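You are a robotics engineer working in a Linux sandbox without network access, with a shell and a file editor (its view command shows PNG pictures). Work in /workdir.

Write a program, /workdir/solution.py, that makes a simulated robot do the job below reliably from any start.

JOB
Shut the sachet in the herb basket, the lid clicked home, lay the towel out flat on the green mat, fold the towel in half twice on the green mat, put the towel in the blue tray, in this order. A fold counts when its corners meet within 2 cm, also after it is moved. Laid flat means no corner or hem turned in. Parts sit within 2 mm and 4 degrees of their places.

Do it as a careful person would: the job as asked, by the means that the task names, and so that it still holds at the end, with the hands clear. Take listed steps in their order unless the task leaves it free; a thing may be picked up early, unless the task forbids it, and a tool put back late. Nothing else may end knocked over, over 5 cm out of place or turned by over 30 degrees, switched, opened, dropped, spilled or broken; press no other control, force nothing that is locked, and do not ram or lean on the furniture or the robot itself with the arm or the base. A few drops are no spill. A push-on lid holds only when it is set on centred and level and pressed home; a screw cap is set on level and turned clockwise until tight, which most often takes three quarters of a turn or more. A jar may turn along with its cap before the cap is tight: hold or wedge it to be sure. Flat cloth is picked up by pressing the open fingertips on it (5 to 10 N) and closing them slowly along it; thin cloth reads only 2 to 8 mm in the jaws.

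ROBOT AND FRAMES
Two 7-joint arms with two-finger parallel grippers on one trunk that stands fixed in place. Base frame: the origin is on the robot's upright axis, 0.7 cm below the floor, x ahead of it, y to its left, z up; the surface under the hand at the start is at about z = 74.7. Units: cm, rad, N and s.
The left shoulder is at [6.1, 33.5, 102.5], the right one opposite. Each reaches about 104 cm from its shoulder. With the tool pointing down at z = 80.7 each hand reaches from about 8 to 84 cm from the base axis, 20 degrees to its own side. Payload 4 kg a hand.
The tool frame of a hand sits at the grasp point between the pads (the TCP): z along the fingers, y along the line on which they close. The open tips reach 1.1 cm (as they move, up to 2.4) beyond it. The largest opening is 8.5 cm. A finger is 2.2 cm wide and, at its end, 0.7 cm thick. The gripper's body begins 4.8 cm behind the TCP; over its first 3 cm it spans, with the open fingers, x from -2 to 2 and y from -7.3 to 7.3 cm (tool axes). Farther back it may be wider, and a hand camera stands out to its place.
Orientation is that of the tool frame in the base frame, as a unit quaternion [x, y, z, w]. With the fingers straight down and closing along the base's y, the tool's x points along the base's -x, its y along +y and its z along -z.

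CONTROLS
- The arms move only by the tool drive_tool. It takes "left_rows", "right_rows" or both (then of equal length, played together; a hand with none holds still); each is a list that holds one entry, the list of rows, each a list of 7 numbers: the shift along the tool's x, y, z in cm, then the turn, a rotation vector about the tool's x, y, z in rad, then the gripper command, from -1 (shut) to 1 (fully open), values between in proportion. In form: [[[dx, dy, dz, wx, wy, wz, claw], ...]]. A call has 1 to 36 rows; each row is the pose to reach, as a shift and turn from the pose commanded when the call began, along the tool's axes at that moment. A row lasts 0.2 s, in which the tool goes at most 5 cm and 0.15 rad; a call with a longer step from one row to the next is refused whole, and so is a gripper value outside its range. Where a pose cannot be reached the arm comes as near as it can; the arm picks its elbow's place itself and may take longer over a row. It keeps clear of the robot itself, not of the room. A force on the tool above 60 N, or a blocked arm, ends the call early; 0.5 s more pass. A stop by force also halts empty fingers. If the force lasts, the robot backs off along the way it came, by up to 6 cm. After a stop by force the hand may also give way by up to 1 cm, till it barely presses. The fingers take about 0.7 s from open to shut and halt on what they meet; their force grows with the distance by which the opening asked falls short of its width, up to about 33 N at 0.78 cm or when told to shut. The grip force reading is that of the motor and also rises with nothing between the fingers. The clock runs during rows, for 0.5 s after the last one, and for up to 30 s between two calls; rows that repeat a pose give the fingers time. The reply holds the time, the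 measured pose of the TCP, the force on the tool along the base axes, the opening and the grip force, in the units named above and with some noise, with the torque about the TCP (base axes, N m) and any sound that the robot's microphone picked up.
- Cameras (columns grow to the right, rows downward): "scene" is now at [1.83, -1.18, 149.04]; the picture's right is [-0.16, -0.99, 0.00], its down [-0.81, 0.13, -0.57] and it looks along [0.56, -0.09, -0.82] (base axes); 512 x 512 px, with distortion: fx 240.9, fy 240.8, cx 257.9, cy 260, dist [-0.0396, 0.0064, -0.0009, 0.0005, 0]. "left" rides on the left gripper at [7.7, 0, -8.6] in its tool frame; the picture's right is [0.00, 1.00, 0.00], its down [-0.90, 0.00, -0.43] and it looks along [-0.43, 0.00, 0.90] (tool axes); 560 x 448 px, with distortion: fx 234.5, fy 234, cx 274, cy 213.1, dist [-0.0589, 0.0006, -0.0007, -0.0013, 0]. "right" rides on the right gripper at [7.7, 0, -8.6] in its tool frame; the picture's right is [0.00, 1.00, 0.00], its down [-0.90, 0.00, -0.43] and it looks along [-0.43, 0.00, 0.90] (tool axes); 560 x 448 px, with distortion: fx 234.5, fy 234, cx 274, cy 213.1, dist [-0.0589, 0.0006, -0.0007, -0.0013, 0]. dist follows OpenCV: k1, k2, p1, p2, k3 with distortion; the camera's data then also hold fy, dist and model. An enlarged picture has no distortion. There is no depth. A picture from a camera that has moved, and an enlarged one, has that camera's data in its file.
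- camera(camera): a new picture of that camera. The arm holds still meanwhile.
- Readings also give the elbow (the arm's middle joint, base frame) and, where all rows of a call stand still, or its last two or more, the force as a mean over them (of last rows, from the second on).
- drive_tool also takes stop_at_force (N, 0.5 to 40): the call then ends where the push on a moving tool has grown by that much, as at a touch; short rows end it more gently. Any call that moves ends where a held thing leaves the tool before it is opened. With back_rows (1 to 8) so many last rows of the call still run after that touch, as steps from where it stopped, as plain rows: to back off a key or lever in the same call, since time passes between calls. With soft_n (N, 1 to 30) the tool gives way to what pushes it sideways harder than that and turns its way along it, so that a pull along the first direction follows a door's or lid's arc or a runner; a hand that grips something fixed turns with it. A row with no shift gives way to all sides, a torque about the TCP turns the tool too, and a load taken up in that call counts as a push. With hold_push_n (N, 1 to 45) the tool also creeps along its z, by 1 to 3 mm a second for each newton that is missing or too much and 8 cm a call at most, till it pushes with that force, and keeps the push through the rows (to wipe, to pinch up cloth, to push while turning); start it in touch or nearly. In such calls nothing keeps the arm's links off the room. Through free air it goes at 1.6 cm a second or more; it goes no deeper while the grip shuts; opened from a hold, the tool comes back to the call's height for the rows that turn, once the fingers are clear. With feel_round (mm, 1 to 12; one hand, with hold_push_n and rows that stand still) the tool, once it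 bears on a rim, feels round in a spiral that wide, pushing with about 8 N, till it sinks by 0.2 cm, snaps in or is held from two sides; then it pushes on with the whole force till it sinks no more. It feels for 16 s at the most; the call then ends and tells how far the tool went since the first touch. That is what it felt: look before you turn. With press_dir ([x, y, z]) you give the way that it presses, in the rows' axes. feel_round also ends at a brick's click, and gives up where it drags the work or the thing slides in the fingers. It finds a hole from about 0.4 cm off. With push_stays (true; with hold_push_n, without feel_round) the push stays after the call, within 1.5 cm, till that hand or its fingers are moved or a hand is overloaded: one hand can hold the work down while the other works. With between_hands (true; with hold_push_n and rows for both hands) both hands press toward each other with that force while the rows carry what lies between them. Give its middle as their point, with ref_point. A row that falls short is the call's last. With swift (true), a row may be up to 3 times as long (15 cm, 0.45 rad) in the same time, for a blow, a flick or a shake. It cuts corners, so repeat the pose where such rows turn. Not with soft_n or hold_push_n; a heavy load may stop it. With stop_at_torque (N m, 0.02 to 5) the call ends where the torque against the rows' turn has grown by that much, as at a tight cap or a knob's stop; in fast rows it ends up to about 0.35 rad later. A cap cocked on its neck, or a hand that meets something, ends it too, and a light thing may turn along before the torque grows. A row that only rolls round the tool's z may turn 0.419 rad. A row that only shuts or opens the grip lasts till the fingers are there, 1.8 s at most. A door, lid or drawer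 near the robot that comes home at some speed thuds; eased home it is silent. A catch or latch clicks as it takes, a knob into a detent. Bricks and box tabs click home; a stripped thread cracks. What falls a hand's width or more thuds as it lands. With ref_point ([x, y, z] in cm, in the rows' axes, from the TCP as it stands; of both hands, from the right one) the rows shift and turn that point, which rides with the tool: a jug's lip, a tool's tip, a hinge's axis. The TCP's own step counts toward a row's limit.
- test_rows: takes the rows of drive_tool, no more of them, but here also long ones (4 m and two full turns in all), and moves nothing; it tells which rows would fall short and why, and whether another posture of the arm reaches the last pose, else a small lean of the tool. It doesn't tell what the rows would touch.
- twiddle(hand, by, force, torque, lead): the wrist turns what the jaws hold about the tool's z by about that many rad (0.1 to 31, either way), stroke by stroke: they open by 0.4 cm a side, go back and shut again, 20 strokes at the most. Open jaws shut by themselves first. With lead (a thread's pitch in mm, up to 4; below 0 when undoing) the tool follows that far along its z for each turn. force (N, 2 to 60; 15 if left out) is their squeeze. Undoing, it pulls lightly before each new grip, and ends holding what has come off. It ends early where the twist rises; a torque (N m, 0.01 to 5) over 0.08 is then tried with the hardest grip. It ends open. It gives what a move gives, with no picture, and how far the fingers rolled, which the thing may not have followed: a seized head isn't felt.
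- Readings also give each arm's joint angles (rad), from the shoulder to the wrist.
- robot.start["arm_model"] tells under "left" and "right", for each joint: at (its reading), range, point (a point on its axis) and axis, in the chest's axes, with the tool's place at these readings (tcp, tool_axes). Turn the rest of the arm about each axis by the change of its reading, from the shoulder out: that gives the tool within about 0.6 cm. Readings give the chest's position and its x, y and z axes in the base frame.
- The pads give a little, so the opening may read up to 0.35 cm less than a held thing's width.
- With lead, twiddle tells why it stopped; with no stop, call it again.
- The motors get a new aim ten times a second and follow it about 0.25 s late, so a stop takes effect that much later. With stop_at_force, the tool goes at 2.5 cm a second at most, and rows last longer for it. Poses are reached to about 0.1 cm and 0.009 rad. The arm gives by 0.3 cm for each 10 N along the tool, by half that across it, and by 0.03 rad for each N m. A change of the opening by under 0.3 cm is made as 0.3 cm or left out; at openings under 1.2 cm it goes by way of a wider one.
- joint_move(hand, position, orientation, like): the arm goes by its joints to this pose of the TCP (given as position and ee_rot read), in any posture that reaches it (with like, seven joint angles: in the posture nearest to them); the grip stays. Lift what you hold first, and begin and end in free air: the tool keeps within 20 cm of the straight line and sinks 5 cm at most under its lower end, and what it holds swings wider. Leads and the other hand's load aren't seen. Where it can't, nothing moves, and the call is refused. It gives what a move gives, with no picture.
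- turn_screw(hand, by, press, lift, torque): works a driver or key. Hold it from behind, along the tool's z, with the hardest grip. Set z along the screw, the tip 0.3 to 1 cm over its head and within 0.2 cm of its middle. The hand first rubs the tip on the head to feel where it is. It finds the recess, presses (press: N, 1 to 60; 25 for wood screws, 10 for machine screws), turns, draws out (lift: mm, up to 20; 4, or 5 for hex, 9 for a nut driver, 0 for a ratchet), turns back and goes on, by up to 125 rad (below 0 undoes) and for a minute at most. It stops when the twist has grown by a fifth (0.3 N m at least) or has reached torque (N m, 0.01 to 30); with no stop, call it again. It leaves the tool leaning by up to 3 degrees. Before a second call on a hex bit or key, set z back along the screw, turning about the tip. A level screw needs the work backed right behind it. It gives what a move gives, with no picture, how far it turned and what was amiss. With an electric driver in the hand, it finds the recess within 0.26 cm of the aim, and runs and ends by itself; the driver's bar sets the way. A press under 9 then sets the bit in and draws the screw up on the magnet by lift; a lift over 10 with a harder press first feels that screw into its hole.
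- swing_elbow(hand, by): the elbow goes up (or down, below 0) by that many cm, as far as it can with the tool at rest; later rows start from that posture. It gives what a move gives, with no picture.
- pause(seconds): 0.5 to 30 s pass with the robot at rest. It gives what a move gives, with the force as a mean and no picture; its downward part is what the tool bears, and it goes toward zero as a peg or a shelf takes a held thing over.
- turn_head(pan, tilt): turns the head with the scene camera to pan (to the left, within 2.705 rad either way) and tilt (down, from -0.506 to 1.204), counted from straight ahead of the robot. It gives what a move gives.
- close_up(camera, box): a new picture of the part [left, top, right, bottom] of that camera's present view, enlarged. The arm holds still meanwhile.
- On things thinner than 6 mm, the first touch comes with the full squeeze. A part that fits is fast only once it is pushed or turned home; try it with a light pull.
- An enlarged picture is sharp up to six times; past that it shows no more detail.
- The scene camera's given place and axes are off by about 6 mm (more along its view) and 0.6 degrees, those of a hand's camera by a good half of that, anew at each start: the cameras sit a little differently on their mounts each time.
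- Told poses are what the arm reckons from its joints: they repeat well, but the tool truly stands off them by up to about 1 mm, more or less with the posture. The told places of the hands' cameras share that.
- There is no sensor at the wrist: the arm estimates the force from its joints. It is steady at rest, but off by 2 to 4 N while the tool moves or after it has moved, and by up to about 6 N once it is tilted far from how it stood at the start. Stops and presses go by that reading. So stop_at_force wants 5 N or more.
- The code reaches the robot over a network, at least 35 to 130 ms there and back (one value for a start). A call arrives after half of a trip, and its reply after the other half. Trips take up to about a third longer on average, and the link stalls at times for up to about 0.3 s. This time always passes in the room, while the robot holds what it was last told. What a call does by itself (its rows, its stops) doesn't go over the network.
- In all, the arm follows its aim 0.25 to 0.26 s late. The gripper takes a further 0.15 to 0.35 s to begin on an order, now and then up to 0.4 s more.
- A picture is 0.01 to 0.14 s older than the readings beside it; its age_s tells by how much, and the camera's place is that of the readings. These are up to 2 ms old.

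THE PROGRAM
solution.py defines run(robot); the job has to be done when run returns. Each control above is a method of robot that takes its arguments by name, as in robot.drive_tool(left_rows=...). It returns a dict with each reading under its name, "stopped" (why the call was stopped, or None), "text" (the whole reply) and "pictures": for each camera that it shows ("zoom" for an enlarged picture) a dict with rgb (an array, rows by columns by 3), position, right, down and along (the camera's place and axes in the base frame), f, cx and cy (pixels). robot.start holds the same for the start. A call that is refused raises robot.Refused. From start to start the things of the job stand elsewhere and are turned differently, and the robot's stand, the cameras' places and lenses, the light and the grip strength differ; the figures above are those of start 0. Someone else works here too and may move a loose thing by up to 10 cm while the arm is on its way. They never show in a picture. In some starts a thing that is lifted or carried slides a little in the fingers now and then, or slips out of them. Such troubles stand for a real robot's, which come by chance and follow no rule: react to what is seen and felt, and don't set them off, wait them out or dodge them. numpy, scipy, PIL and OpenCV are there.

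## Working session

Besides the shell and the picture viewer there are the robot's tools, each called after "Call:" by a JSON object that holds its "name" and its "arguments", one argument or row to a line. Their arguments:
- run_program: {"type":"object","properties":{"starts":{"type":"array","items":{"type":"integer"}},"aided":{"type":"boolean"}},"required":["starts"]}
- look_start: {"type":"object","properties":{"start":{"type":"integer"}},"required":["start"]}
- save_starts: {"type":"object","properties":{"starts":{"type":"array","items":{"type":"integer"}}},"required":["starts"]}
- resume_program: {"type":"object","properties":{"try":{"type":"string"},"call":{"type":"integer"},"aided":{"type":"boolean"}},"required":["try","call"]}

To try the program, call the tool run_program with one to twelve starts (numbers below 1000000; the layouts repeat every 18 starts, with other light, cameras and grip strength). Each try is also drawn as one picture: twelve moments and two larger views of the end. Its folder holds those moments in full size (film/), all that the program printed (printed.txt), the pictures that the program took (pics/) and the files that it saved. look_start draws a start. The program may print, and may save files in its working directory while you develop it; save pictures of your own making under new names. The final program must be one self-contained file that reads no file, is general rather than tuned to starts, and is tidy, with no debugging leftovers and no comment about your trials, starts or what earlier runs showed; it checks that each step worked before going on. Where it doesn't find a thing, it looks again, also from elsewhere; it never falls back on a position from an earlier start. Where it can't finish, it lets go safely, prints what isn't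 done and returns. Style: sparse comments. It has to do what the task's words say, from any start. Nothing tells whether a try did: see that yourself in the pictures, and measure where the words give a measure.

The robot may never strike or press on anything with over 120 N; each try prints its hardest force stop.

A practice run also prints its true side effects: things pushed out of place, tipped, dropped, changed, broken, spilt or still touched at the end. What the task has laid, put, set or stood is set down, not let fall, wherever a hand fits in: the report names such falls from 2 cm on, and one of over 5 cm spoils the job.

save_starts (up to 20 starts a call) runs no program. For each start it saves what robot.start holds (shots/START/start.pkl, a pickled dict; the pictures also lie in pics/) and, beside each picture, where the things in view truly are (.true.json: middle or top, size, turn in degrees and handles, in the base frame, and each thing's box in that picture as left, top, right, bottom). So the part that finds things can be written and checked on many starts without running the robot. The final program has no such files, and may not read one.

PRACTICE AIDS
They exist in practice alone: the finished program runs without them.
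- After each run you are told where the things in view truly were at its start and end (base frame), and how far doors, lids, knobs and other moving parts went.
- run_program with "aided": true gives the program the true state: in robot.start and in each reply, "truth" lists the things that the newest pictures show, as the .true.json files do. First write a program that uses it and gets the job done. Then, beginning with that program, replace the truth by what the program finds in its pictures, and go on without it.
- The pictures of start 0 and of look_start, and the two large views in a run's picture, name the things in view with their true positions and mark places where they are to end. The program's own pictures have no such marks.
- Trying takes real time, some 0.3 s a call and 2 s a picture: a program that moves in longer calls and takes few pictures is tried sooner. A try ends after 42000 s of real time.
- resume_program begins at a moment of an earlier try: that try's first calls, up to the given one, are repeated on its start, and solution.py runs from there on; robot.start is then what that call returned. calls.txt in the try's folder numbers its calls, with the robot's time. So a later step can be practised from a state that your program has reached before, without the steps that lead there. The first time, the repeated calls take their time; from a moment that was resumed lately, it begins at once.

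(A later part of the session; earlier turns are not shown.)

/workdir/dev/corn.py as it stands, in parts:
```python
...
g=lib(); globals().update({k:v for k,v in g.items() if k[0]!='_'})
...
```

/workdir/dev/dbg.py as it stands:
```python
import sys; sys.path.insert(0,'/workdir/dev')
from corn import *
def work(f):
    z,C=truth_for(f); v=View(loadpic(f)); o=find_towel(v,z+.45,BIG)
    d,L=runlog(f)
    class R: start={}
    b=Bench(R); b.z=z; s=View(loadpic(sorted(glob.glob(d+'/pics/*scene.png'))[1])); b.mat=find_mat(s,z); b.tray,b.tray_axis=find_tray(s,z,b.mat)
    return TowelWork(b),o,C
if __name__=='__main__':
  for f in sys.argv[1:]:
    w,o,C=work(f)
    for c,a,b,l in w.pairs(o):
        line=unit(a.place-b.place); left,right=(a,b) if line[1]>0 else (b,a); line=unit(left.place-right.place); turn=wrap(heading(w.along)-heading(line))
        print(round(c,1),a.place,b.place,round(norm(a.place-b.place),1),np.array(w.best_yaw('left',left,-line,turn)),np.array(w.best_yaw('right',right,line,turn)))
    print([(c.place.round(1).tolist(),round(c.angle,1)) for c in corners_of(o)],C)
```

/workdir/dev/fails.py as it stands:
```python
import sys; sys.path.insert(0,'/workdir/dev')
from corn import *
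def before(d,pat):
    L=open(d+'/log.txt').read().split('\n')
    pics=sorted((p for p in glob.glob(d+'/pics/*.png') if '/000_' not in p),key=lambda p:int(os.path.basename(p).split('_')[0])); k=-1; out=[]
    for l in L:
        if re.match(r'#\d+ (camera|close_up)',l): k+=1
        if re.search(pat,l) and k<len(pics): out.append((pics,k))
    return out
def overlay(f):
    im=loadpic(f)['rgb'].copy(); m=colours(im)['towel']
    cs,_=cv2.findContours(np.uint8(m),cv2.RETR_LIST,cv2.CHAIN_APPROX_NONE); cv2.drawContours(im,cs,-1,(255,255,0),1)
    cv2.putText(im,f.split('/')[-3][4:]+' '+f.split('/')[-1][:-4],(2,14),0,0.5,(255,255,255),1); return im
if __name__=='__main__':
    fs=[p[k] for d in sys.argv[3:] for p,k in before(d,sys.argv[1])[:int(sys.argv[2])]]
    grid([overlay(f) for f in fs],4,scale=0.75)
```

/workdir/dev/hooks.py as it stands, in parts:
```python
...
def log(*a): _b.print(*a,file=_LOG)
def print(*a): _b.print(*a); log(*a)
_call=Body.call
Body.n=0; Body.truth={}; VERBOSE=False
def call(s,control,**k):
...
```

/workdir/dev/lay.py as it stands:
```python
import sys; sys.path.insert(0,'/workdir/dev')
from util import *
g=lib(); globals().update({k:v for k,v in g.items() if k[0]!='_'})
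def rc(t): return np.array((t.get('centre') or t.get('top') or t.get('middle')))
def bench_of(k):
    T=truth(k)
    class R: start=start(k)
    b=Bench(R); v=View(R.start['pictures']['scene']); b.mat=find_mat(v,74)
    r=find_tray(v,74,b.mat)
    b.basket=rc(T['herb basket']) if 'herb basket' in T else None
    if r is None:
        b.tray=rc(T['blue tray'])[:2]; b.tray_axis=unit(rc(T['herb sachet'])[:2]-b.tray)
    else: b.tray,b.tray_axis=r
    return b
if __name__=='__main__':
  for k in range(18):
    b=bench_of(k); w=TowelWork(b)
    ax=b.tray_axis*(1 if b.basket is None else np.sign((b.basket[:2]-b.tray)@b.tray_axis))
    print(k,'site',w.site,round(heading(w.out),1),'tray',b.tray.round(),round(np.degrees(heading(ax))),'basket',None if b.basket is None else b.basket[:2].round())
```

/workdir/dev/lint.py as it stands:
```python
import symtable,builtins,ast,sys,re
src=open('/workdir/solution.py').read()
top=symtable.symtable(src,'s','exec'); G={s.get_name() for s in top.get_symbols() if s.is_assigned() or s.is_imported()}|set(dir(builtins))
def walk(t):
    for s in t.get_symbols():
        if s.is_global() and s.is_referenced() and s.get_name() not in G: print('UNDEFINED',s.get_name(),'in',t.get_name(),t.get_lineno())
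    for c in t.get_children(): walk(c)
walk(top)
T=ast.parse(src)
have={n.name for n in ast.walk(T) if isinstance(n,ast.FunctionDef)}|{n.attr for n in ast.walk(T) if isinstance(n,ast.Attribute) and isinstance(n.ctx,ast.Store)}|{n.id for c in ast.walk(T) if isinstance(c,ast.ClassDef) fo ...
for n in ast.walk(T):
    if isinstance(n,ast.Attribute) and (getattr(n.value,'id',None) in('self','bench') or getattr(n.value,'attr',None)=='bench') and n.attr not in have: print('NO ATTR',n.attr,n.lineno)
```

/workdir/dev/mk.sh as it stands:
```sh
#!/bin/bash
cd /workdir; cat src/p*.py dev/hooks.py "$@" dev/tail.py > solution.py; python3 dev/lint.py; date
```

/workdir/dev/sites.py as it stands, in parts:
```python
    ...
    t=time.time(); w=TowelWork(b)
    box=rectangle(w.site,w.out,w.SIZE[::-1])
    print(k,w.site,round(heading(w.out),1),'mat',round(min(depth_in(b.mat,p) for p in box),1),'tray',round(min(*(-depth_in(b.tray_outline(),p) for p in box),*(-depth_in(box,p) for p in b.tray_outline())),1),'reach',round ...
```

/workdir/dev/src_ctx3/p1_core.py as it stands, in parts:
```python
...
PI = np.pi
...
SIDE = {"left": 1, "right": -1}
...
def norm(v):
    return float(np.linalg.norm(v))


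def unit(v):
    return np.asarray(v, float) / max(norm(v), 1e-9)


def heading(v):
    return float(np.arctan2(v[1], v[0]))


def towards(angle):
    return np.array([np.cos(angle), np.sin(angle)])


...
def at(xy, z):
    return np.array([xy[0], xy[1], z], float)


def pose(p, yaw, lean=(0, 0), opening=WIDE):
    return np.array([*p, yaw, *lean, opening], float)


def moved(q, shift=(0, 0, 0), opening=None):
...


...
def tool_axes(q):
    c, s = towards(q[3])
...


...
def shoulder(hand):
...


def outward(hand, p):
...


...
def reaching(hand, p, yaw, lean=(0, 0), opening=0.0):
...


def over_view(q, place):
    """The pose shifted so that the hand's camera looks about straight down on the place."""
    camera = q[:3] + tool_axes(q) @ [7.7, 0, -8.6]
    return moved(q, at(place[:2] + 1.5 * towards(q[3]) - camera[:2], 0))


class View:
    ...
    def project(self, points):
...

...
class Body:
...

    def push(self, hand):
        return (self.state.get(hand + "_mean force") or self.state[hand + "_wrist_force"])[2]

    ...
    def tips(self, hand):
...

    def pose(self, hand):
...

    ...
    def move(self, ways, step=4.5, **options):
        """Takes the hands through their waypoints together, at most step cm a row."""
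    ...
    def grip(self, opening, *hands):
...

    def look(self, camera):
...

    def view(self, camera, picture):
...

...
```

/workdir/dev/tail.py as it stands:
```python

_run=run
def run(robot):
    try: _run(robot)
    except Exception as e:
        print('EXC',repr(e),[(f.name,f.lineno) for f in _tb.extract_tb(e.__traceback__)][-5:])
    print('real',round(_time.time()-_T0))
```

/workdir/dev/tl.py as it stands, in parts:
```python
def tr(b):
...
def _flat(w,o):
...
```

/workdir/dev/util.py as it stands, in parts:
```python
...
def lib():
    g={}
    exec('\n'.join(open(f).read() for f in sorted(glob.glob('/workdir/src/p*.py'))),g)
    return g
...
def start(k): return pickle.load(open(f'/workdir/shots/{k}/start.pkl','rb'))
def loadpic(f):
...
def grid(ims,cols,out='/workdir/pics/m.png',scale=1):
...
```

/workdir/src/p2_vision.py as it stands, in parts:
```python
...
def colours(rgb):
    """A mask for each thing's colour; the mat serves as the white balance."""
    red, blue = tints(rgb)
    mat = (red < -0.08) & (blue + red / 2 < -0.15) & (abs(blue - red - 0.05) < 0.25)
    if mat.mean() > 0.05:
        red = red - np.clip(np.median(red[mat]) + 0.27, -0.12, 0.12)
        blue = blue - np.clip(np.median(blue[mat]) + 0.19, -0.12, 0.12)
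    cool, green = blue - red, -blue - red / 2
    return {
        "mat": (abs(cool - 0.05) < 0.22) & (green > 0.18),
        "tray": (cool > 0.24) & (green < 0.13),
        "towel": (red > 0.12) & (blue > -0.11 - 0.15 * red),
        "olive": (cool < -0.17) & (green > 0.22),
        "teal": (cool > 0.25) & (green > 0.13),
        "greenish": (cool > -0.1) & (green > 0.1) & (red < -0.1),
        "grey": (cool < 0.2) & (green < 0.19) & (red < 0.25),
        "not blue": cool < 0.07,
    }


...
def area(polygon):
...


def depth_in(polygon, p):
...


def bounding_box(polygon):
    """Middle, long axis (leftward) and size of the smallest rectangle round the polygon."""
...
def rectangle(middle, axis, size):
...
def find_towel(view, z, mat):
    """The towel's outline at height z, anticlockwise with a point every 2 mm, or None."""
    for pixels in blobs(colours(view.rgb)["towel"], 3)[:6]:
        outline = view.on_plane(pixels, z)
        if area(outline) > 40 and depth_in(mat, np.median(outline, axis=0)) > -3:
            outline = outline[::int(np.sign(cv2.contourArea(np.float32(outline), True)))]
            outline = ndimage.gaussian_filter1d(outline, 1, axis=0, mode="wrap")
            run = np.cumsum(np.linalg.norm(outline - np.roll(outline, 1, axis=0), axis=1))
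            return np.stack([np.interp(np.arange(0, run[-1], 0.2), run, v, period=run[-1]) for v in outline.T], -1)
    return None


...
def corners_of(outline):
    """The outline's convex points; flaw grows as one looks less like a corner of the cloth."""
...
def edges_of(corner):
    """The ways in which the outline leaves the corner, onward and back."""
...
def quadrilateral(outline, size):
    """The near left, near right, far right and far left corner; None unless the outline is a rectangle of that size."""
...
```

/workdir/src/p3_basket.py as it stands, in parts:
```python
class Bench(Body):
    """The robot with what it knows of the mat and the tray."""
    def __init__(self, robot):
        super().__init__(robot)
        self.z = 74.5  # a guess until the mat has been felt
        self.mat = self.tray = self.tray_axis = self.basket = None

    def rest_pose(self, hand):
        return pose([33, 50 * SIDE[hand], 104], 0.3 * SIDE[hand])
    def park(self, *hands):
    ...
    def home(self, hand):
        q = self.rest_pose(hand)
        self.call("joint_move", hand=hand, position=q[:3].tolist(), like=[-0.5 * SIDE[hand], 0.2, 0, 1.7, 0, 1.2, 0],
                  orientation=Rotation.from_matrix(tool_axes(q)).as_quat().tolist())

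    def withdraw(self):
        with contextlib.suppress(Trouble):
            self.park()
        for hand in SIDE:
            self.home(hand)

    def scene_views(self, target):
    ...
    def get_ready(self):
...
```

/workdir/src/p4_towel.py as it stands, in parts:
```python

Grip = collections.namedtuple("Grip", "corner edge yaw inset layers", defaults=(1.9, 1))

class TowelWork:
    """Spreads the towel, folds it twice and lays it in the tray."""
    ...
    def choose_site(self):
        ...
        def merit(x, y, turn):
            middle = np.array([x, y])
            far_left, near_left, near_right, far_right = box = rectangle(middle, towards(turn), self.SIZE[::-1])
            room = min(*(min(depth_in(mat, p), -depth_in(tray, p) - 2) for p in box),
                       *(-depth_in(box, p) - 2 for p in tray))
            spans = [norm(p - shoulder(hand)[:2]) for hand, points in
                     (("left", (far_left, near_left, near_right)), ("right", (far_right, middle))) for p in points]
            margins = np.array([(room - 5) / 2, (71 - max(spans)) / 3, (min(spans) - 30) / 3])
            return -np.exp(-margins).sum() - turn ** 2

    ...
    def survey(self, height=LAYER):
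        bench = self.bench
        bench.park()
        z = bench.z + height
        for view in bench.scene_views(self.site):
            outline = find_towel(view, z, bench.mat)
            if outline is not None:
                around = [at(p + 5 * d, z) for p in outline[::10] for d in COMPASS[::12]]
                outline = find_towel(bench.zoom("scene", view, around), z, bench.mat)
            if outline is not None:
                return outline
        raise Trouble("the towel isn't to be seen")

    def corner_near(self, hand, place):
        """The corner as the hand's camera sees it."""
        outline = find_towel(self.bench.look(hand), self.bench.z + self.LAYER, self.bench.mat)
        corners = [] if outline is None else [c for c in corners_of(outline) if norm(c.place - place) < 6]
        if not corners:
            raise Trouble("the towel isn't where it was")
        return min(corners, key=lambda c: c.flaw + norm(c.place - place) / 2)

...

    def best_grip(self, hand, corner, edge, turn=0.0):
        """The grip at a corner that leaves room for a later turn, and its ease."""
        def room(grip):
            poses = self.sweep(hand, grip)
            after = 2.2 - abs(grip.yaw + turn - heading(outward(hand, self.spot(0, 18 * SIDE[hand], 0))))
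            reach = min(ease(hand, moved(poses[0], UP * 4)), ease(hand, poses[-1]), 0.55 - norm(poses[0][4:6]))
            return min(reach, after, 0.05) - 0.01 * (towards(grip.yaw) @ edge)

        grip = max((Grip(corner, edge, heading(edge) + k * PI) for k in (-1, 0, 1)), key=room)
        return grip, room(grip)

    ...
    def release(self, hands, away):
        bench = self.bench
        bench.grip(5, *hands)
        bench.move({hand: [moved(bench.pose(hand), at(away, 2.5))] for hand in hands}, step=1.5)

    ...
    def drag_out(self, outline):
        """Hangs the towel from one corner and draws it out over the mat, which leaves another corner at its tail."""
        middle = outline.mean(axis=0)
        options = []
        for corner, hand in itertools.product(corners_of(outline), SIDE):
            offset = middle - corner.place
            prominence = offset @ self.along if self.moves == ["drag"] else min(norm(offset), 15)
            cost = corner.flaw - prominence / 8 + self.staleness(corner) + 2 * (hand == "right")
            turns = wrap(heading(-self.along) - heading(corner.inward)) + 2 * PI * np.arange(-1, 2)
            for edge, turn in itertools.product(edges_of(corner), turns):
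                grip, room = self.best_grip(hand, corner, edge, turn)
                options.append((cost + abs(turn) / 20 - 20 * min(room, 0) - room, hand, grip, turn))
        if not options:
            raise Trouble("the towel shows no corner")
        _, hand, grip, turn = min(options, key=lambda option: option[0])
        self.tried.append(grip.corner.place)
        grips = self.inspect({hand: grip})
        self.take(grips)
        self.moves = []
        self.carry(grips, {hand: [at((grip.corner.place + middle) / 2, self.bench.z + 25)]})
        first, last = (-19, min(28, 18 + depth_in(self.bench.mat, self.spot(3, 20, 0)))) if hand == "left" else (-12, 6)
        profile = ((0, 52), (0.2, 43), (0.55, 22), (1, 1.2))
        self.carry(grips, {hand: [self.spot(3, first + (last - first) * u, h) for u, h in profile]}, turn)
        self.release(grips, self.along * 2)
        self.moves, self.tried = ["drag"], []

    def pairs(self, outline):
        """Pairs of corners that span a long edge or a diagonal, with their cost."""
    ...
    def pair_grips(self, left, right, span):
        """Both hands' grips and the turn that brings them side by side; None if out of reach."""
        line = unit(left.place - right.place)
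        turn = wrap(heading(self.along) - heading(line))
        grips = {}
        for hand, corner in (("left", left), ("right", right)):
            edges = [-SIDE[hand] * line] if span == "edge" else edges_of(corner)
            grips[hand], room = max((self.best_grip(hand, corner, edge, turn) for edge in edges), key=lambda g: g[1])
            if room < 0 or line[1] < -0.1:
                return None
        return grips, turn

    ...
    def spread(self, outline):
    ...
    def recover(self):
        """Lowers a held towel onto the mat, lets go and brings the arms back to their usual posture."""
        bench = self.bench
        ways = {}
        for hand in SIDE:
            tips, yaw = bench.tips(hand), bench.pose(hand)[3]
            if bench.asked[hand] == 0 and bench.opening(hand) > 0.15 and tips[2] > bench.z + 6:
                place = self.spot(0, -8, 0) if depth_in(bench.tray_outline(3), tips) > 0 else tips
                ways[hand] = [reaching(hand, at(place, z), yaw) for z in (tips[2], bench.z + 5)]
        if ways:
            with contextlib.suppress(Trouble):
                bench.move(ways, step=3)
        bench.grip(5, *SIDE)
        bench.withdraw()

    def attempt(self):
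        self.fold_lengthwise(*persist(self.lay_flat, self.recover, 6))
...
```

View /workdir/pics/m.png

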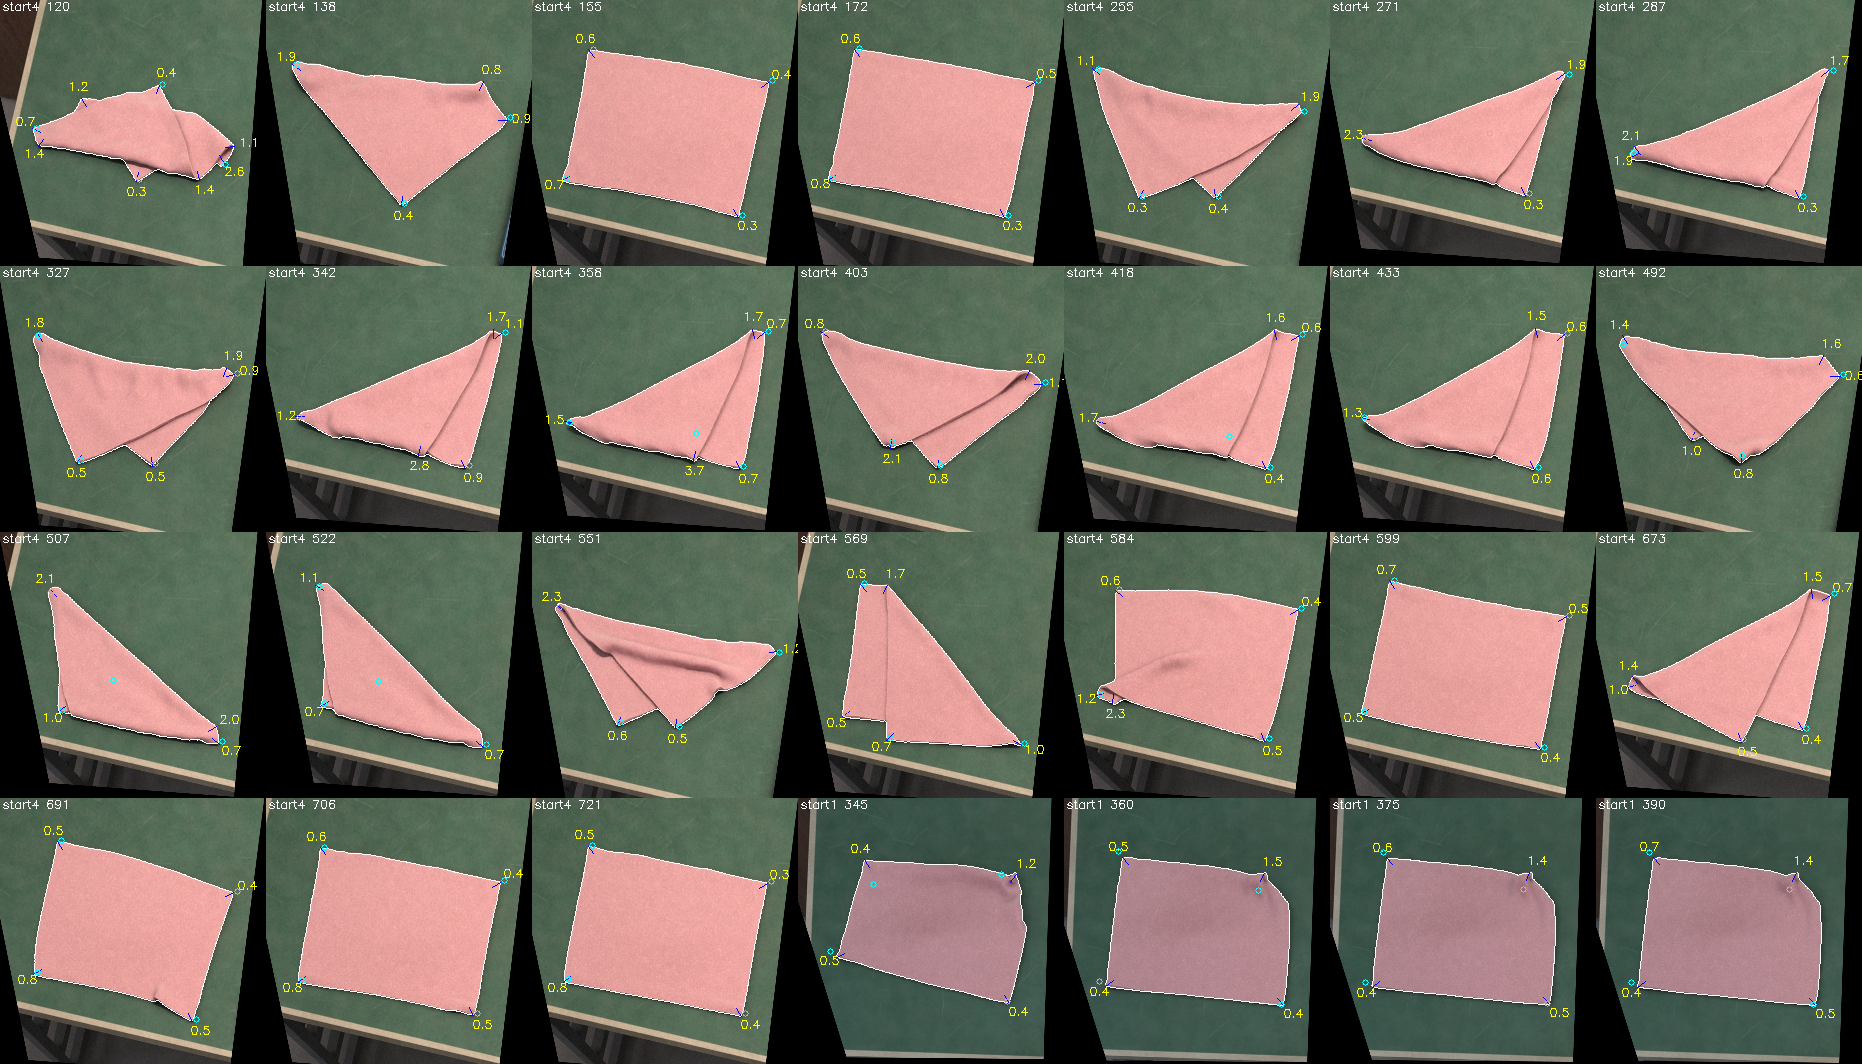

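```bash
cd /workdir && python3 - <<'P'
import sys; sys.path.insert(0,'/workdir/dev')
from dbg import *
for f in ('runs/041_start4/pics/172_zoom.png','runs/041_start4/pics/599_zoom.png','runs/041_start1/pics/375_zoom.png'):
    w,o,C=work(f); q=quadrilateral(o,w.SIZE); print(w.site,w.out,q is None,bounding_box(o)[2])
    cs=corners_of(o); q=[min(cs,key=lambda c:norm(c.place-p)) for p in rectangle(*bounding_box(o))]
    for (l,r) in (q[:2],q[:1:-1]):
        line=unit(l.place-r.place)
        print(l.place,r.place,depth_in(w.bench.mat,l.place),depth_in(w.bench.mat,r.place),[(round(g.yaw,1),round(m,2)) for g,m in (w.best_grip('left',l,-line),w.best_grip('right',r,line))])
    print([(round(c,1),a.place,b.place) for c,a,b,s in w.pairs(o)])
P
grep -h ^site runs/041_start{4,1}/log.txt; grep -h -E '^%%|tray err' runs/041_start{3,10,16,5,13,15}/log.txt
```

```text
[58. 12.] [ 0.98 -0.2 ] False [40.02 30.17]
[47.62 35.57] [39.45 -2.99] 5.844608728849396 6.694326081415968 [(1.4, np.float64(0.06)), (1.4, np.float64(0.04))]
[76.04 29.62] [68.89 -9.46] 14.307627441386256 36.834349729125336 [(1.4, np.float64(-0.13)), (1.4, np.float64(0.04))]
[(np.float64(1.3), array([47.62, 35.57]), array([39.45, -2.99])), (np.float64(1.2), array([68.89, -9.46]), array([76.04, 29.62]))]
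[58. 12.] [ 0.98 -0.2 ] False [39.89 30.22]
[47.09 35.62] [39.29 -3.51] 5.322834240321842 6.666404404377249 [(1.4, np.float64(0.06)), (1.4, np.float64(0.04))]
[76.02 29.4 ] [68.27 -9.08] 14.525195716098398 36.14734845124602 [(1.4, np.float64(-0.12)), (1.4, np.float64(0.04))]
[(np.float64(1.1), array([47.09, 35.62]), array([39.29, -3.51])), (np.float64(1.4), array([68.27, -9.08]), array([76.02, 29.4 ]))]
[51. 20.] [ 1.  -0.1] True [39.04 28.59]
[38.44 40.05] [34.54  1.65] 8.240195816297685 10.967335593161732 [(1.5, np.float64(0.06)), (1.5, np.float64(0.04))]
[66.54 36.9 ] [63.36  5.84] 10.296367351925827 35.6171296246974 [(1.5, np.float64(0.06)), (1.5, np.float64(0.04))]
[(np.float64(1.3), array([38.44, 40.05]), array([34.54,  1.65]))]
site [58. 12.] -0.2
site [51. 20.] -0.1
%% F1 held (4.1 0.7 1.5) (4.0 -39.1 1.5) (1.7 -39.8 -0.1) tips (4.0 -37.0 1.2) (4.0 -1.3 1.2) 0.43 0.43
%% F2 held (1.1 0.9 1.3) (-0.0 -0.2 3.0) (1.1 -4.8 4.2) tips (5.8 -2.9 2.2) 0.64
tray err [-0.04 -0.03] [ 0.09 -0.01]
%% T grip (1.0 -0.0 0.9) (-0.0 1.5 2.2) (0.2 -0.1 5.6) tips (4.6 -1.5 0.6) 1.28
%% T held (0.7 0.9 1.0) (-1.2 0.1 2.3) (-0.2 0.4 5.4) tips (3.4 3.4 0.7) 1.16
%% F1 held (3.7 0.7 1.3) (3.9 -39.0 1.4) (0.8 -39.6 -0.2) tips (3.9 -37.0 1.2) (3.9 -0.9 1.2) 0.46 0.42
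%% F2 held (0.8 0.4 0.8) (0.9 -0.6 3.9) (1.0 -4.9 3.9) tips (5.8 -3.0 2.0) 1.1
tray err [-0.33  0.18] [-0.23 -0.04]
%% T grip (0.6 0.7 0.7) (0.4 1.6 1.6) (-0.5 0.2 4.7) tips (4.7 -1.7 0.5) 1.37
%% T held (-0.4 0.7 0.9) (-1.4 1.0 1.9) (-0.1 0.2 5.4) tips (2.6 4.8 1.0) 1.22
%% F1 held (3.5 -0.6 3.4) (2.6 -38.3 1.3) (-0.9 -38.4 0.6) tips (2.7 -36.4 1.0) (3.6 -1.4 1.2) 0.39 0.27
%% F2 held (1.0 0.3 0.8) (1.5 -4.0 4.4) (1.2 -5.8 3.9) tips (5.3 -3.5 2.3) 0.72
tray err [-0.21  0.05] [-0.04 -0.09]
%% T grip (1.5 0.3 0.0) (1.9 1.1 0.0) (-0.2 1.5 4.8) tips (4.8 -1.1 1.2) 1.47
%% T held (-0.6 1.3 0.1) (-1.7 1.6 0.8) (-2.6 0.2 5.2) tips (-0.0 5.1 1.9) 1.35
%% F1 held (3.6 0.3 0.9) (3.5 -39.1 1.1) (0.3 -39.6 -0.4) tips (3.4 -37.2 1.0) (3.6 -1.7 0.8) 0.41 0.43
%% F2 held (0.5 0.3 0.5) (0.3 0.1 4.2) (0.8 -4.8 2.5) tips (5.5 -2.7 2.2) 0.65
%% F1 held (3.7 -1.4 3.5) (2.0 -39.1 2.1) (-0.1 -39.8 -0.1) tips (2.4 -37.3 0.7) (3.8 -1.3 0.8) 0.31 0.43
%% F2 held (0.5 0.4 0.3) (0.6 0.0 3.6) (1.9 -2.7 5.3) tips (5.6 -2.6 2.1) 0.67
tray err [0.13 0.  ] [ 0.18 -0.12]
%% T grip (0.6 -0.2 0.7) (0.5 0.1 1.4) (-0.2 -0.3 3.6) tips (4.7 -2.9 0.3) 1.44
%% F1 held (2.7 -1.4 2.7) (2.3 -38.6 1.3) (-1.5 -39.0 0.4) tips (2.3 -36.8 1.2) (3.2 -2.0 1.2) 0.41 0.41
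%% F2 held (0.7 0.1 0.7) (0.7 -3.6 4.2) (0.9 -6.1 3.8) tips (5.3 -3.9 2.3) 0.83
```

```bash
cd /workdir && cat > dev/det.py <<'P'
import sys; sys.path.insert(0,'/workdir/dev')
from fails import *
def lab(f,crop=None):
    im=loadpic(f)['rgb'].copy()
    cv2.putText(im,f.split('/')[-3][4:]+' '+f.split('/')[-1][:-4],(2,18),0,0.7,(255,255,255),1); return im
if __name__=='__main__':
    fs=[]
    for d in sys.argv[4:]:
        fs+=[p[k] for p,k in before(d,sys.argv[1])]
    grid([lab(f) for f in fs],int(sys.argv[2]),scale=float(sys.argv[3]))
P
python3 dev/det.py '^%% (F2|T)|^>> (F2|T) ' 5 0.7 runs/041_start{3,10,16}
```

```text
(no output)
```

View /workdir/pics/m.png

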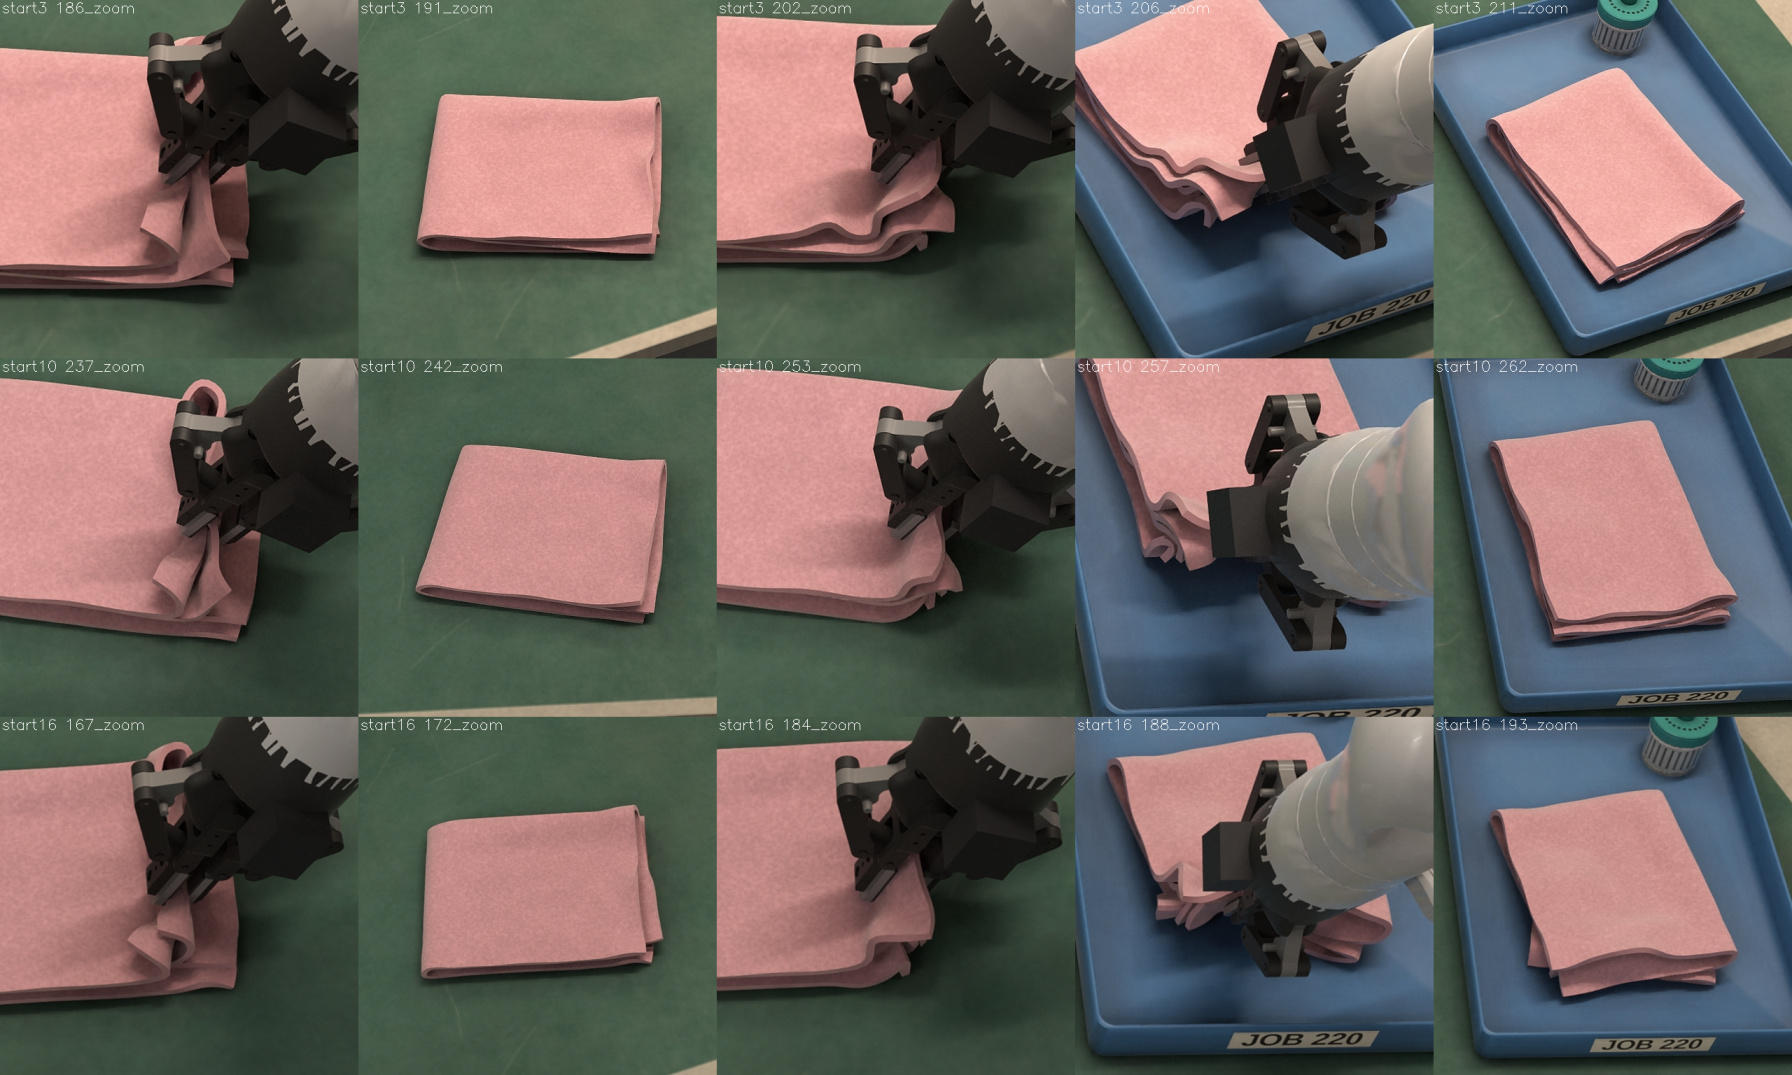

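```bash
cd /workdir && tail -5 runs/041_start13/calls.txt | cut -c1-200; python3 - <<'P'
import pickle
s=pickle.load(open('/workdir/shots/0/start.pkl','rb')); print([k for k in s if 'joint' in k]); m=s['arm_model']['right']
print([j['range'] for j in (m['joints'] if isinstance(m,dict) else m)])
def rep(p,*pairs):
    p='/workdir/src/'+p; s=open(p).read()
    for a,b in zip(pairs[::2],pairs[1::2]):
        assert s.count(a)==1,(p,a,s.count(a)); s=s.replace(a,b)
    open(p,'w').write(s)
import inspect; open('/workdir/dev/rep.py','w').write('''def rep(p,*pairs):
    p='/workdir/'+p; s=open(p).read()
    for a,b in zip(pairs[::2],pairs[1::2]):
        assert s.count(a)==1,(p,a,s.count(a)); s=s.replace(a,b)
    open(p,'w').write(s)
''')
rep('p1_core.py','''    """The pose shifted so that the hand's camera looks about straight down on the place."""
    camera = q[:3] + tool_axes(q) @ [7.7, 0, -8.6]
    return moved(q, at(place[:2] + 1.5 * towards(q[3]) - camera[:2], 0))''','''    """The pose shifted so that the hand's camera looks down on the place as steeply as its view allows."""
    camera, side = q[:3] + tool_axes(q) @ [7.7, 0, -8.6], towards(q[3])
    return moved(q, at(place[:2] + (1.5 + 20 * max(0, -q[4:6] @ side)) * side - camera[:2], 0))''')
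rep('p2_vision.py','''    if mat.mean() > 0.05:
''','''    light = np.median(rgb[..., 1])
    if mat.mean() > 0.05:
        light = np.median(rgb[..., 1][mat])
''','''(blue > -0.11 - 0.15 * red),''','''(blue > -0.11 - 0.15 * red) & (rgb[..., 0] > 0.9 * light),''',
'area(outline) > 40','area(outline) > 10')
rep('p4_towel.py','''        outline = find_towel(self.bench.look(hand), self.bench.z + self.LAYER, self.bench.mat)
        corners = [] if outline is None else [c for c in corners_of(outline) if norm(c.place - place) < 6]
''','''        view, z = self.bench.look(hand), self.bench.z + self.LAYER
        outline = find_towel(view, z, self.bench.mat)
        fingers = view.project(self.bench.tips(hand))[1]
        corners = [] if outline is None else [
            c for c in corners_of(outline) if norm(c.place - place) < 6 and 12 < view.project(at(c.place, z))[1] < fingers - 35]
''',
'''            spans = [norm(p - shoulder(hand)[:2]) for hand, points in
                     (("left", (far_left, near_left, near_right)), ("right", (far_right, middle))) for p in points]
            margins = np.array([(room - 5) / 2, (71 - max(spans)) / 3, (min(spans) - 30) / 3])
''','''            wrists = {"left": (far_left + [5, 0], near_left, near_right + [5, -10]), "right": (far_right, middle)}
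            spans = np.array([norm(p - shoulder(hand)[:2]) for hand in SIDE for p in wrists[hand]])
            margins = np.r_[(room - 4) / 1.5, (72 - spans) / 2, (spans - 30) / 3]
''',
'''            edges = [-SIDE[hand] * line] if span == "edge" else edges_of(corner)
            grips[hand], room = max((self.best_grip(hand, corner, edge, turn) for edge in edges), key=lambda g: g[1])
            if room < 0 or line[1] < -0.1:
''','''            # A diagonal is held beside its corners, so that they stay clear of the crease.
            edge, inset = (-SIDE[hand] * line, 1.9) if span == "edge" else (edges_of(corner)[hand == "left"], DIAG)
            grips[hand], room = self.best_grip(hand, corner, edge, turn, inset)
            if room < -0.04 or line[1] < -0.1:
''',
'def best_grip(self, hand, corner, edge, turn=0.0):','def best_grip(self, hand, corner, edge, turn, inset):',
'heading(edge) + k * PI) for k','heading(edge) + k * PI, inset, 1) for k',
'self.best_grip(hand, corner, edge, turn)\n','self.best_grip(hand, corner, edge, turn, 1.9)\n',
', defaults=(1.9, 1))',')',
'min(28, 18 + depth_in','min(28, 15 + depth_in',
'''        bench.move({hand: [moved(bench.pose(hand), at(away, 2.5))] for hand in hands}, step=1.5)''',
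'''        poses = {hand: bench.pose(hand) for hand in hands}
        bench.move({hand: [reaching(hand, bench.tips(hand) + at(away, 2.5), q[3], q[4:6], 5)]
                    for hand, q in poses.items()}, step=1.5)''')
P
python3 dev/lay.py | cut -c1-24 | tr '\n' ';'; sed -i 's/w.SIZE\[::-1\])$/w.SIZE[::-1])/' dev/sites.py;  python3 dev/sites.py | tail -18 | cut -c1-70
```

```text
204 406.8 s drive_tool
205 407.6 s joint_move
206 408.4 s joint_move
207 408.5 s camera
208 408.7 s close_up
['left_joint angles', 'right_joint angles']
0 site [55. 10.] -0.1 tr;1 site [51. 20.] -0.1 tr;2 site [54.  8.] -0.1 tr;3 site [57. 12.] -0.1 tr;4 site [58. 12.] -0.2 tr;5 site [54.  0.] -0.0 tr;6 site [55. 14.] -0.1 tr;7 site [56. 10.] -0.1 tr;8 site [54.  2.] -0.0 tr;9 site [55. 10.] -0.1 tr;10 site [51. 24.] -0.0 t;11 site [53. 18.] -0.0 t;12 site [55. 10.] -0.1 t;13 site [55. 10.] -0.1 t;14 site [52. 16.] -0.2 t;15 site [55.  4.] -0.0 t;16 site [56. 10.] -0.1 t;17 site [55. 10.] -0.1 t;0 [55. 10.] -0.1 mat 10.1 tray 12.7 reach 66 65 66 0.4
1 [51. 20.] -0.1 mat 7.2 tray 7.9 reach 66 70 62 0.4
2 [54.  8.] -0.1 mat 10.2 tray 14.0 reach 64 63 65 0.4
3 [57. 12.] -0.1 mat 7.5 tray 8.9 reach 68 68 68 0.4
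4 [58. 12.] -0.2 mat 5.7 tray 9.6 reach 67 69 71 0.4
5 [54.  0.] -0.0 mat 7.8 tray 9.3 reach 64 58 64 0.4
6 [55. 14.] -0.1 mat 5.0 tray 6.8 reach 67 68 66 0.4
7 [56. 10.] -0.1 mat 10.8 tray 12.9 reach 66 66 67 0.4
8 [54.  2.] -0.0 mat 9.9 tray 11.2 reach 65 60 64 0.4
9 [55. 10.] -0.1 mat 11.3 tray 13.1 reach 66 65 66 0.4
10 [51. 24.] -0.0 mat 6.0 tray 8.3 reach 71 73 61 0.4
11 [53. 18.] -0.0 mat 6.7 tray 8.7 reach 69 70 62 0.3
12 [55. 10.] -0.1 mat 11.4 tray 10.5 reach 66 65 66 0.3
13 [55. 10.] -0.1 mat 7.4 tray 9.3 reach 66 65 66 0.3
14 [52. 16.] -0.2 mat 7.9 tray 10.0 reach 63 68 64 0.3
15 [55.  4.] -0.0 mat 7.9 tray 8.4 reach 66 62 64 0.4
16 [56. 10.] -0.1 mat 9.6 tray 15.1 reach 66 66 67 0.4
17 [55. 10.] -0.1 mat 11.2 tray 13.1 reach 66 65 66 0.3Traceback (most recent call last):
  File "<stdin>", line 3, in <module>
KeyError: 'joints'
```

```bash
cd /workdir && cat > dev/rep.py <<'P'
def rep(p,*pairs):
    p='/workdir/'+p; s=open(p).read()
    for a,b in zip(pairs[::2],pairs[1::2]):
        assert s.count(a)==1,(p,a,s.count(a)); s=s.replace(a,b)
    open(p,'w').write(s)
P
PYTHONPATH=dev python3 - <<'P'
from rep import rep
rep('src/p1_core.py','''    """The pose shifted so that the hand's camera looks about straight down on the place."""
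    camera = q[:3] + tool_axes(q) @ [7.7, 0, -8.6]
    return moved(q, at(place[:2] + 1.5 * towards(q[3]) - camera[:2], 0))''','''    """The pose shifted so that the hand's camera looks down on the place as steeply as its view allows."""
    camera, side = q[:3] + tool_axes(q) @ [7.7, 0, -8.6], towards(q[3])
    return moved(q, at(place[:2] + (1.5 + 20 * max(0, -q[4:6] @ side)) * side - camera[:2], 0))''',
'''    def push(self, hand):''','''    def joints(self, hand):
        return np.array(self.state[hand + "_joint angles"], float)

    def push(self, hand):''')
rep('src/p2_vision.py','''    if mat.mean() > 0.05:
''','''    light = np.median(rgb[..., 1])
    if mat.mean() > 0.05:
        light = np.median(rgb[..., 1][mat])
''','''(blue > -0.11 - 0.15 * red),''','''(blue > -0.11 - 0.15 * red) & (rgb[..., 0] > 0.9 * light),''',
'area(outline) > 40','area(outline) > 10')
rep('src/p3_basket.py','''        if ways:
            self.move(ways)
''','''        if ways:
            with contextlib.suppress(Trouble):
                self.move(ways)
        for hand in ways:
            if abs(self.joints(hand) - self.postures[hand]).max() > 0.6:
                self.home(hand)
''','''.as_quat().tolist())

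    def withdraw(self):
        with contextlib.suppress(Trouble):
            self.park()
        for hand in SIDE:
            self.home(hand)
''','''.as_quat().tolist())
        self.postures.setdefault(hand, self.joints(hand))
''','''self.basket = None
''','''self.basket = None
        self.postures = {}
''')
rep('src/p4_towel.py','bench.withdraw()','bench.park()','''        outline = find_towel(self.bench.look(hand), self.bench.z + self.LAYER, self.bench.mat)
        corners = [] if outline is None else [c for c in corners_of(outline) if norm(c.place - place) < 6]
''','''        view, z = self.bench.look(hand), self.bench.z + self.LAYER
        outline = find_towel(view, z, self.bench.mat)
        fingers = view.project(self.bench.tips(hand))[1]
        corners = [] if outline is None else [
            c for c in corners_of(outline) if norm(c.place - place) < 6 and 12 < view.project(at(c.place, z))[1] < fingers - 35]
''',
'''            spans = [norm(p - shoulder(hand)[:2]) for hand, points in
                     (("left", (far_left, near_left, near_right)), ("right", (far_right, middle))) for p in points]
            margins = np.array([(room - 5) / 2, (71 - max(spans)) / 3, (min(spans) - 30) / 3])
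''','''            wrists = {"left": (far_left + [5, 0], near_left, near_right + [5, -10]), "right": (far_right, middle)}
            spans = np.array([norm(p - shoulder(hand)[:2]) for hand in SIDE for p in wrists[hand]])
            margins = np.r_[(room - 4) / 1.5, (72 - spans) / 2, (spans - 30) / 3]
''',
'''            edges = [-SIDE[hand] * line] if span == "edge" else edges_of(corner)
            grips[hand], room = max((self.best_grip(hand, corner, edge, turn) for edge in edges), key=lambda g: g[1])
            if room < 0 or line[1] < -0.1:
''','''            # A diagonal is held beside its corners, so that they stay clear of the crease.
            edge, inset = (-SIDE[hand] * line, 1.9) if span == "edge" else (edges_of(corner)[hand == "left"], DIAG)
            grips[hand], room = self.best_grip(hand, corner, edge, turn, inset)
            if room < -0.04 or line[1] < -0.1:
''',
'def best_grip(self, hand, corner, edge, turn=0.0):','def best_grip(self, hand, corner, edge, turn, inset):',
'heading(edge) + k * PI) for k','heading(edge) + k * PI, inset, 1) for k',
'self.best_grip(hand, corner, edge, turn)\n','self.best_grip(hand, corner, edge, turn, 1.9)\n',
', defaults=(1.9, 1))',')',
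'min(28, 18 + depth_in','min(28, 15 + depth_in',
'''        bench.move({hand: [moved(bench.pose(hand), at(away, 2.5))] for hand in hands}, step=1.5)''',
'''        poses = {hand: bench.pose(hand) for hand in hands}
        bench.move({hand: [reaching(hand, bench.tips(hand) + at(away, 2.5), q[3], q[4:6], 5)]
                    for hand, q in poses.items()}, step=1.5)''')
rep('dev/hooks.py','''    s.n+=1
''','''    s.n+=1
    if _time.time()-_T0>LIMIT: raise TimeoutError
    if control=='joint_move': log('home',k['hand'],s.joints(k['hand']))
''','VERBOSE=False','VERBOSE=False; LIMIT=1800')
P
python3 dev/sites.py | tail -18 | cut -c1-50 | paste - -
cat > dev/t2.py <<'P'
LIMIT=1300
def run(robot):
    global DIAG
    b=Bench(robot); b.get_ready()
    DIAG=[4.5,7.0][int(abs(robot.start['left_position'][0])*100)%2]
    log('z',round(b.z,2),b.mount_error['left'],b.mount_error['right']); log('>> DIAG',DIAG)
    w=TowelWork(b); log('site',w.site,round(heading(w.out),1))
    while True:
        try:
            o=w.survey(); _flat(w,o)
            if tr(b)[1]>0.94: w.moves=[]; w.drag_out(o)
            else: w.spread(o)
        except Trouble as e:
            log('>>',e); w.recover()
P
dev/mk.sh dev/tl.py dev/t2.py; python3 dev/fails.py "isn't where it was|to be seen|isn't clear" 1 runs/041_start{1,11,13,0}
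```

```text
0 [53.  8.] -0.1 mat 8.2 tray 10.6 reach 63 63 64 	1 [48. 20.] -0.2 mat 5.9 tray 7.2 reach 61 68 60 0
2 [52.  8.] -0.1 mat 10.3 tray 13.8 reach 62 62 63	3 [55. 12.] -0.0 mat 7.0 tray 10.2 reach 69 67 64 
4 [55. 10.] -0.2 mat 3.3 tray 7.0 reach 63 65 68 0	5 [52.  2.] -0.1 mat 4.5 tray 11.0 reach 60 58 64 
6 [53. 14.] -0.1 mat 4.8 tray 6.6 reach 65 67 64 0	7 [53. 10.] -0.1 mat 7.8 tray 12.6 reach 64 64 64 
8 [52.  4.] -0.1 mat 6.6 tray 12.6 reach 61 59 64 	9 [53. 10.] -0.1 mat 11.4 tray 12.9 reach 64 64 64
10 [50. 22.] -0.0 mat 4.6 tray 6.5 reach 69 71 59 	11 [52. 18.] -0.1 mat 5.5 tray 8.0 reach 66 69 63 
12 [51. 12.] -0.2 mat 8.2 tray 10.8 reach 60 64 64	13 [54. 10.] -0.0 mat 8.0 tray 10.5 reach 67 65 63
14 [52. 16.] -0.1 mat 9.4 tray 11.0 reach 65 68 63	15 [52.  4.] -0.1 mat 7.7 tray 8.0 reach 61 59 64 
16 [54. 10.] -0.0 mat 9.2 tray 14.0 reach 67 65 63	17 [53. 10.] -0.1 mat 10.2 tray 12.9 reach 64 64 6
UNDEFINED DIAG in pair_grips 921
UNDEFINED DIAG in run 1170
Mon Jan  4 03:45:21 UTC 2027
```

View /workdir/pics/m.png

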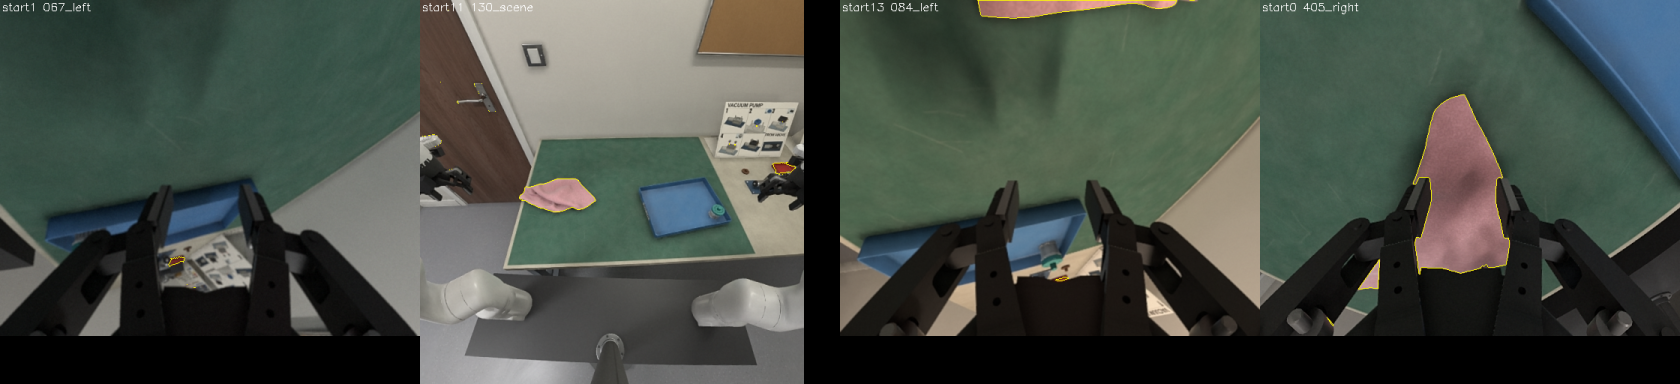

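```bash
cd /workdir && PYTHONPATH=dev python3 - <<'P'
import pickle,re
s=pickle.load(open('/workdir/shots/0/start.pkl','rb')); print(re.findall(r"range': (\[[^a-z]*\])",str(s['arm_model']['right'])))
from rep import rep
rep('src/p4_towel.py','''            return min(reach, after, 0.05)''','''            before = 2.25 - abs(grip.yaw - heading(outward(hand, corner.place)))
            return min(reach, before, after, 0.05)''')
P
sed -i '1i DIAG=5' dev/t2.py; dev/mk.sh dev/tl.py dev/t2.py
```

```text
['[[-3.05433, 3.05433], [-2.19911, 2.19911], [-3.05433, 3.05433], [0.03491, 2.53073], [-3.05433, 3.05433], [-2.04204, 2.04204], [-3.05433, 3.05433]]']
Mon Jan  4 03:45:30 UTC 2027
```

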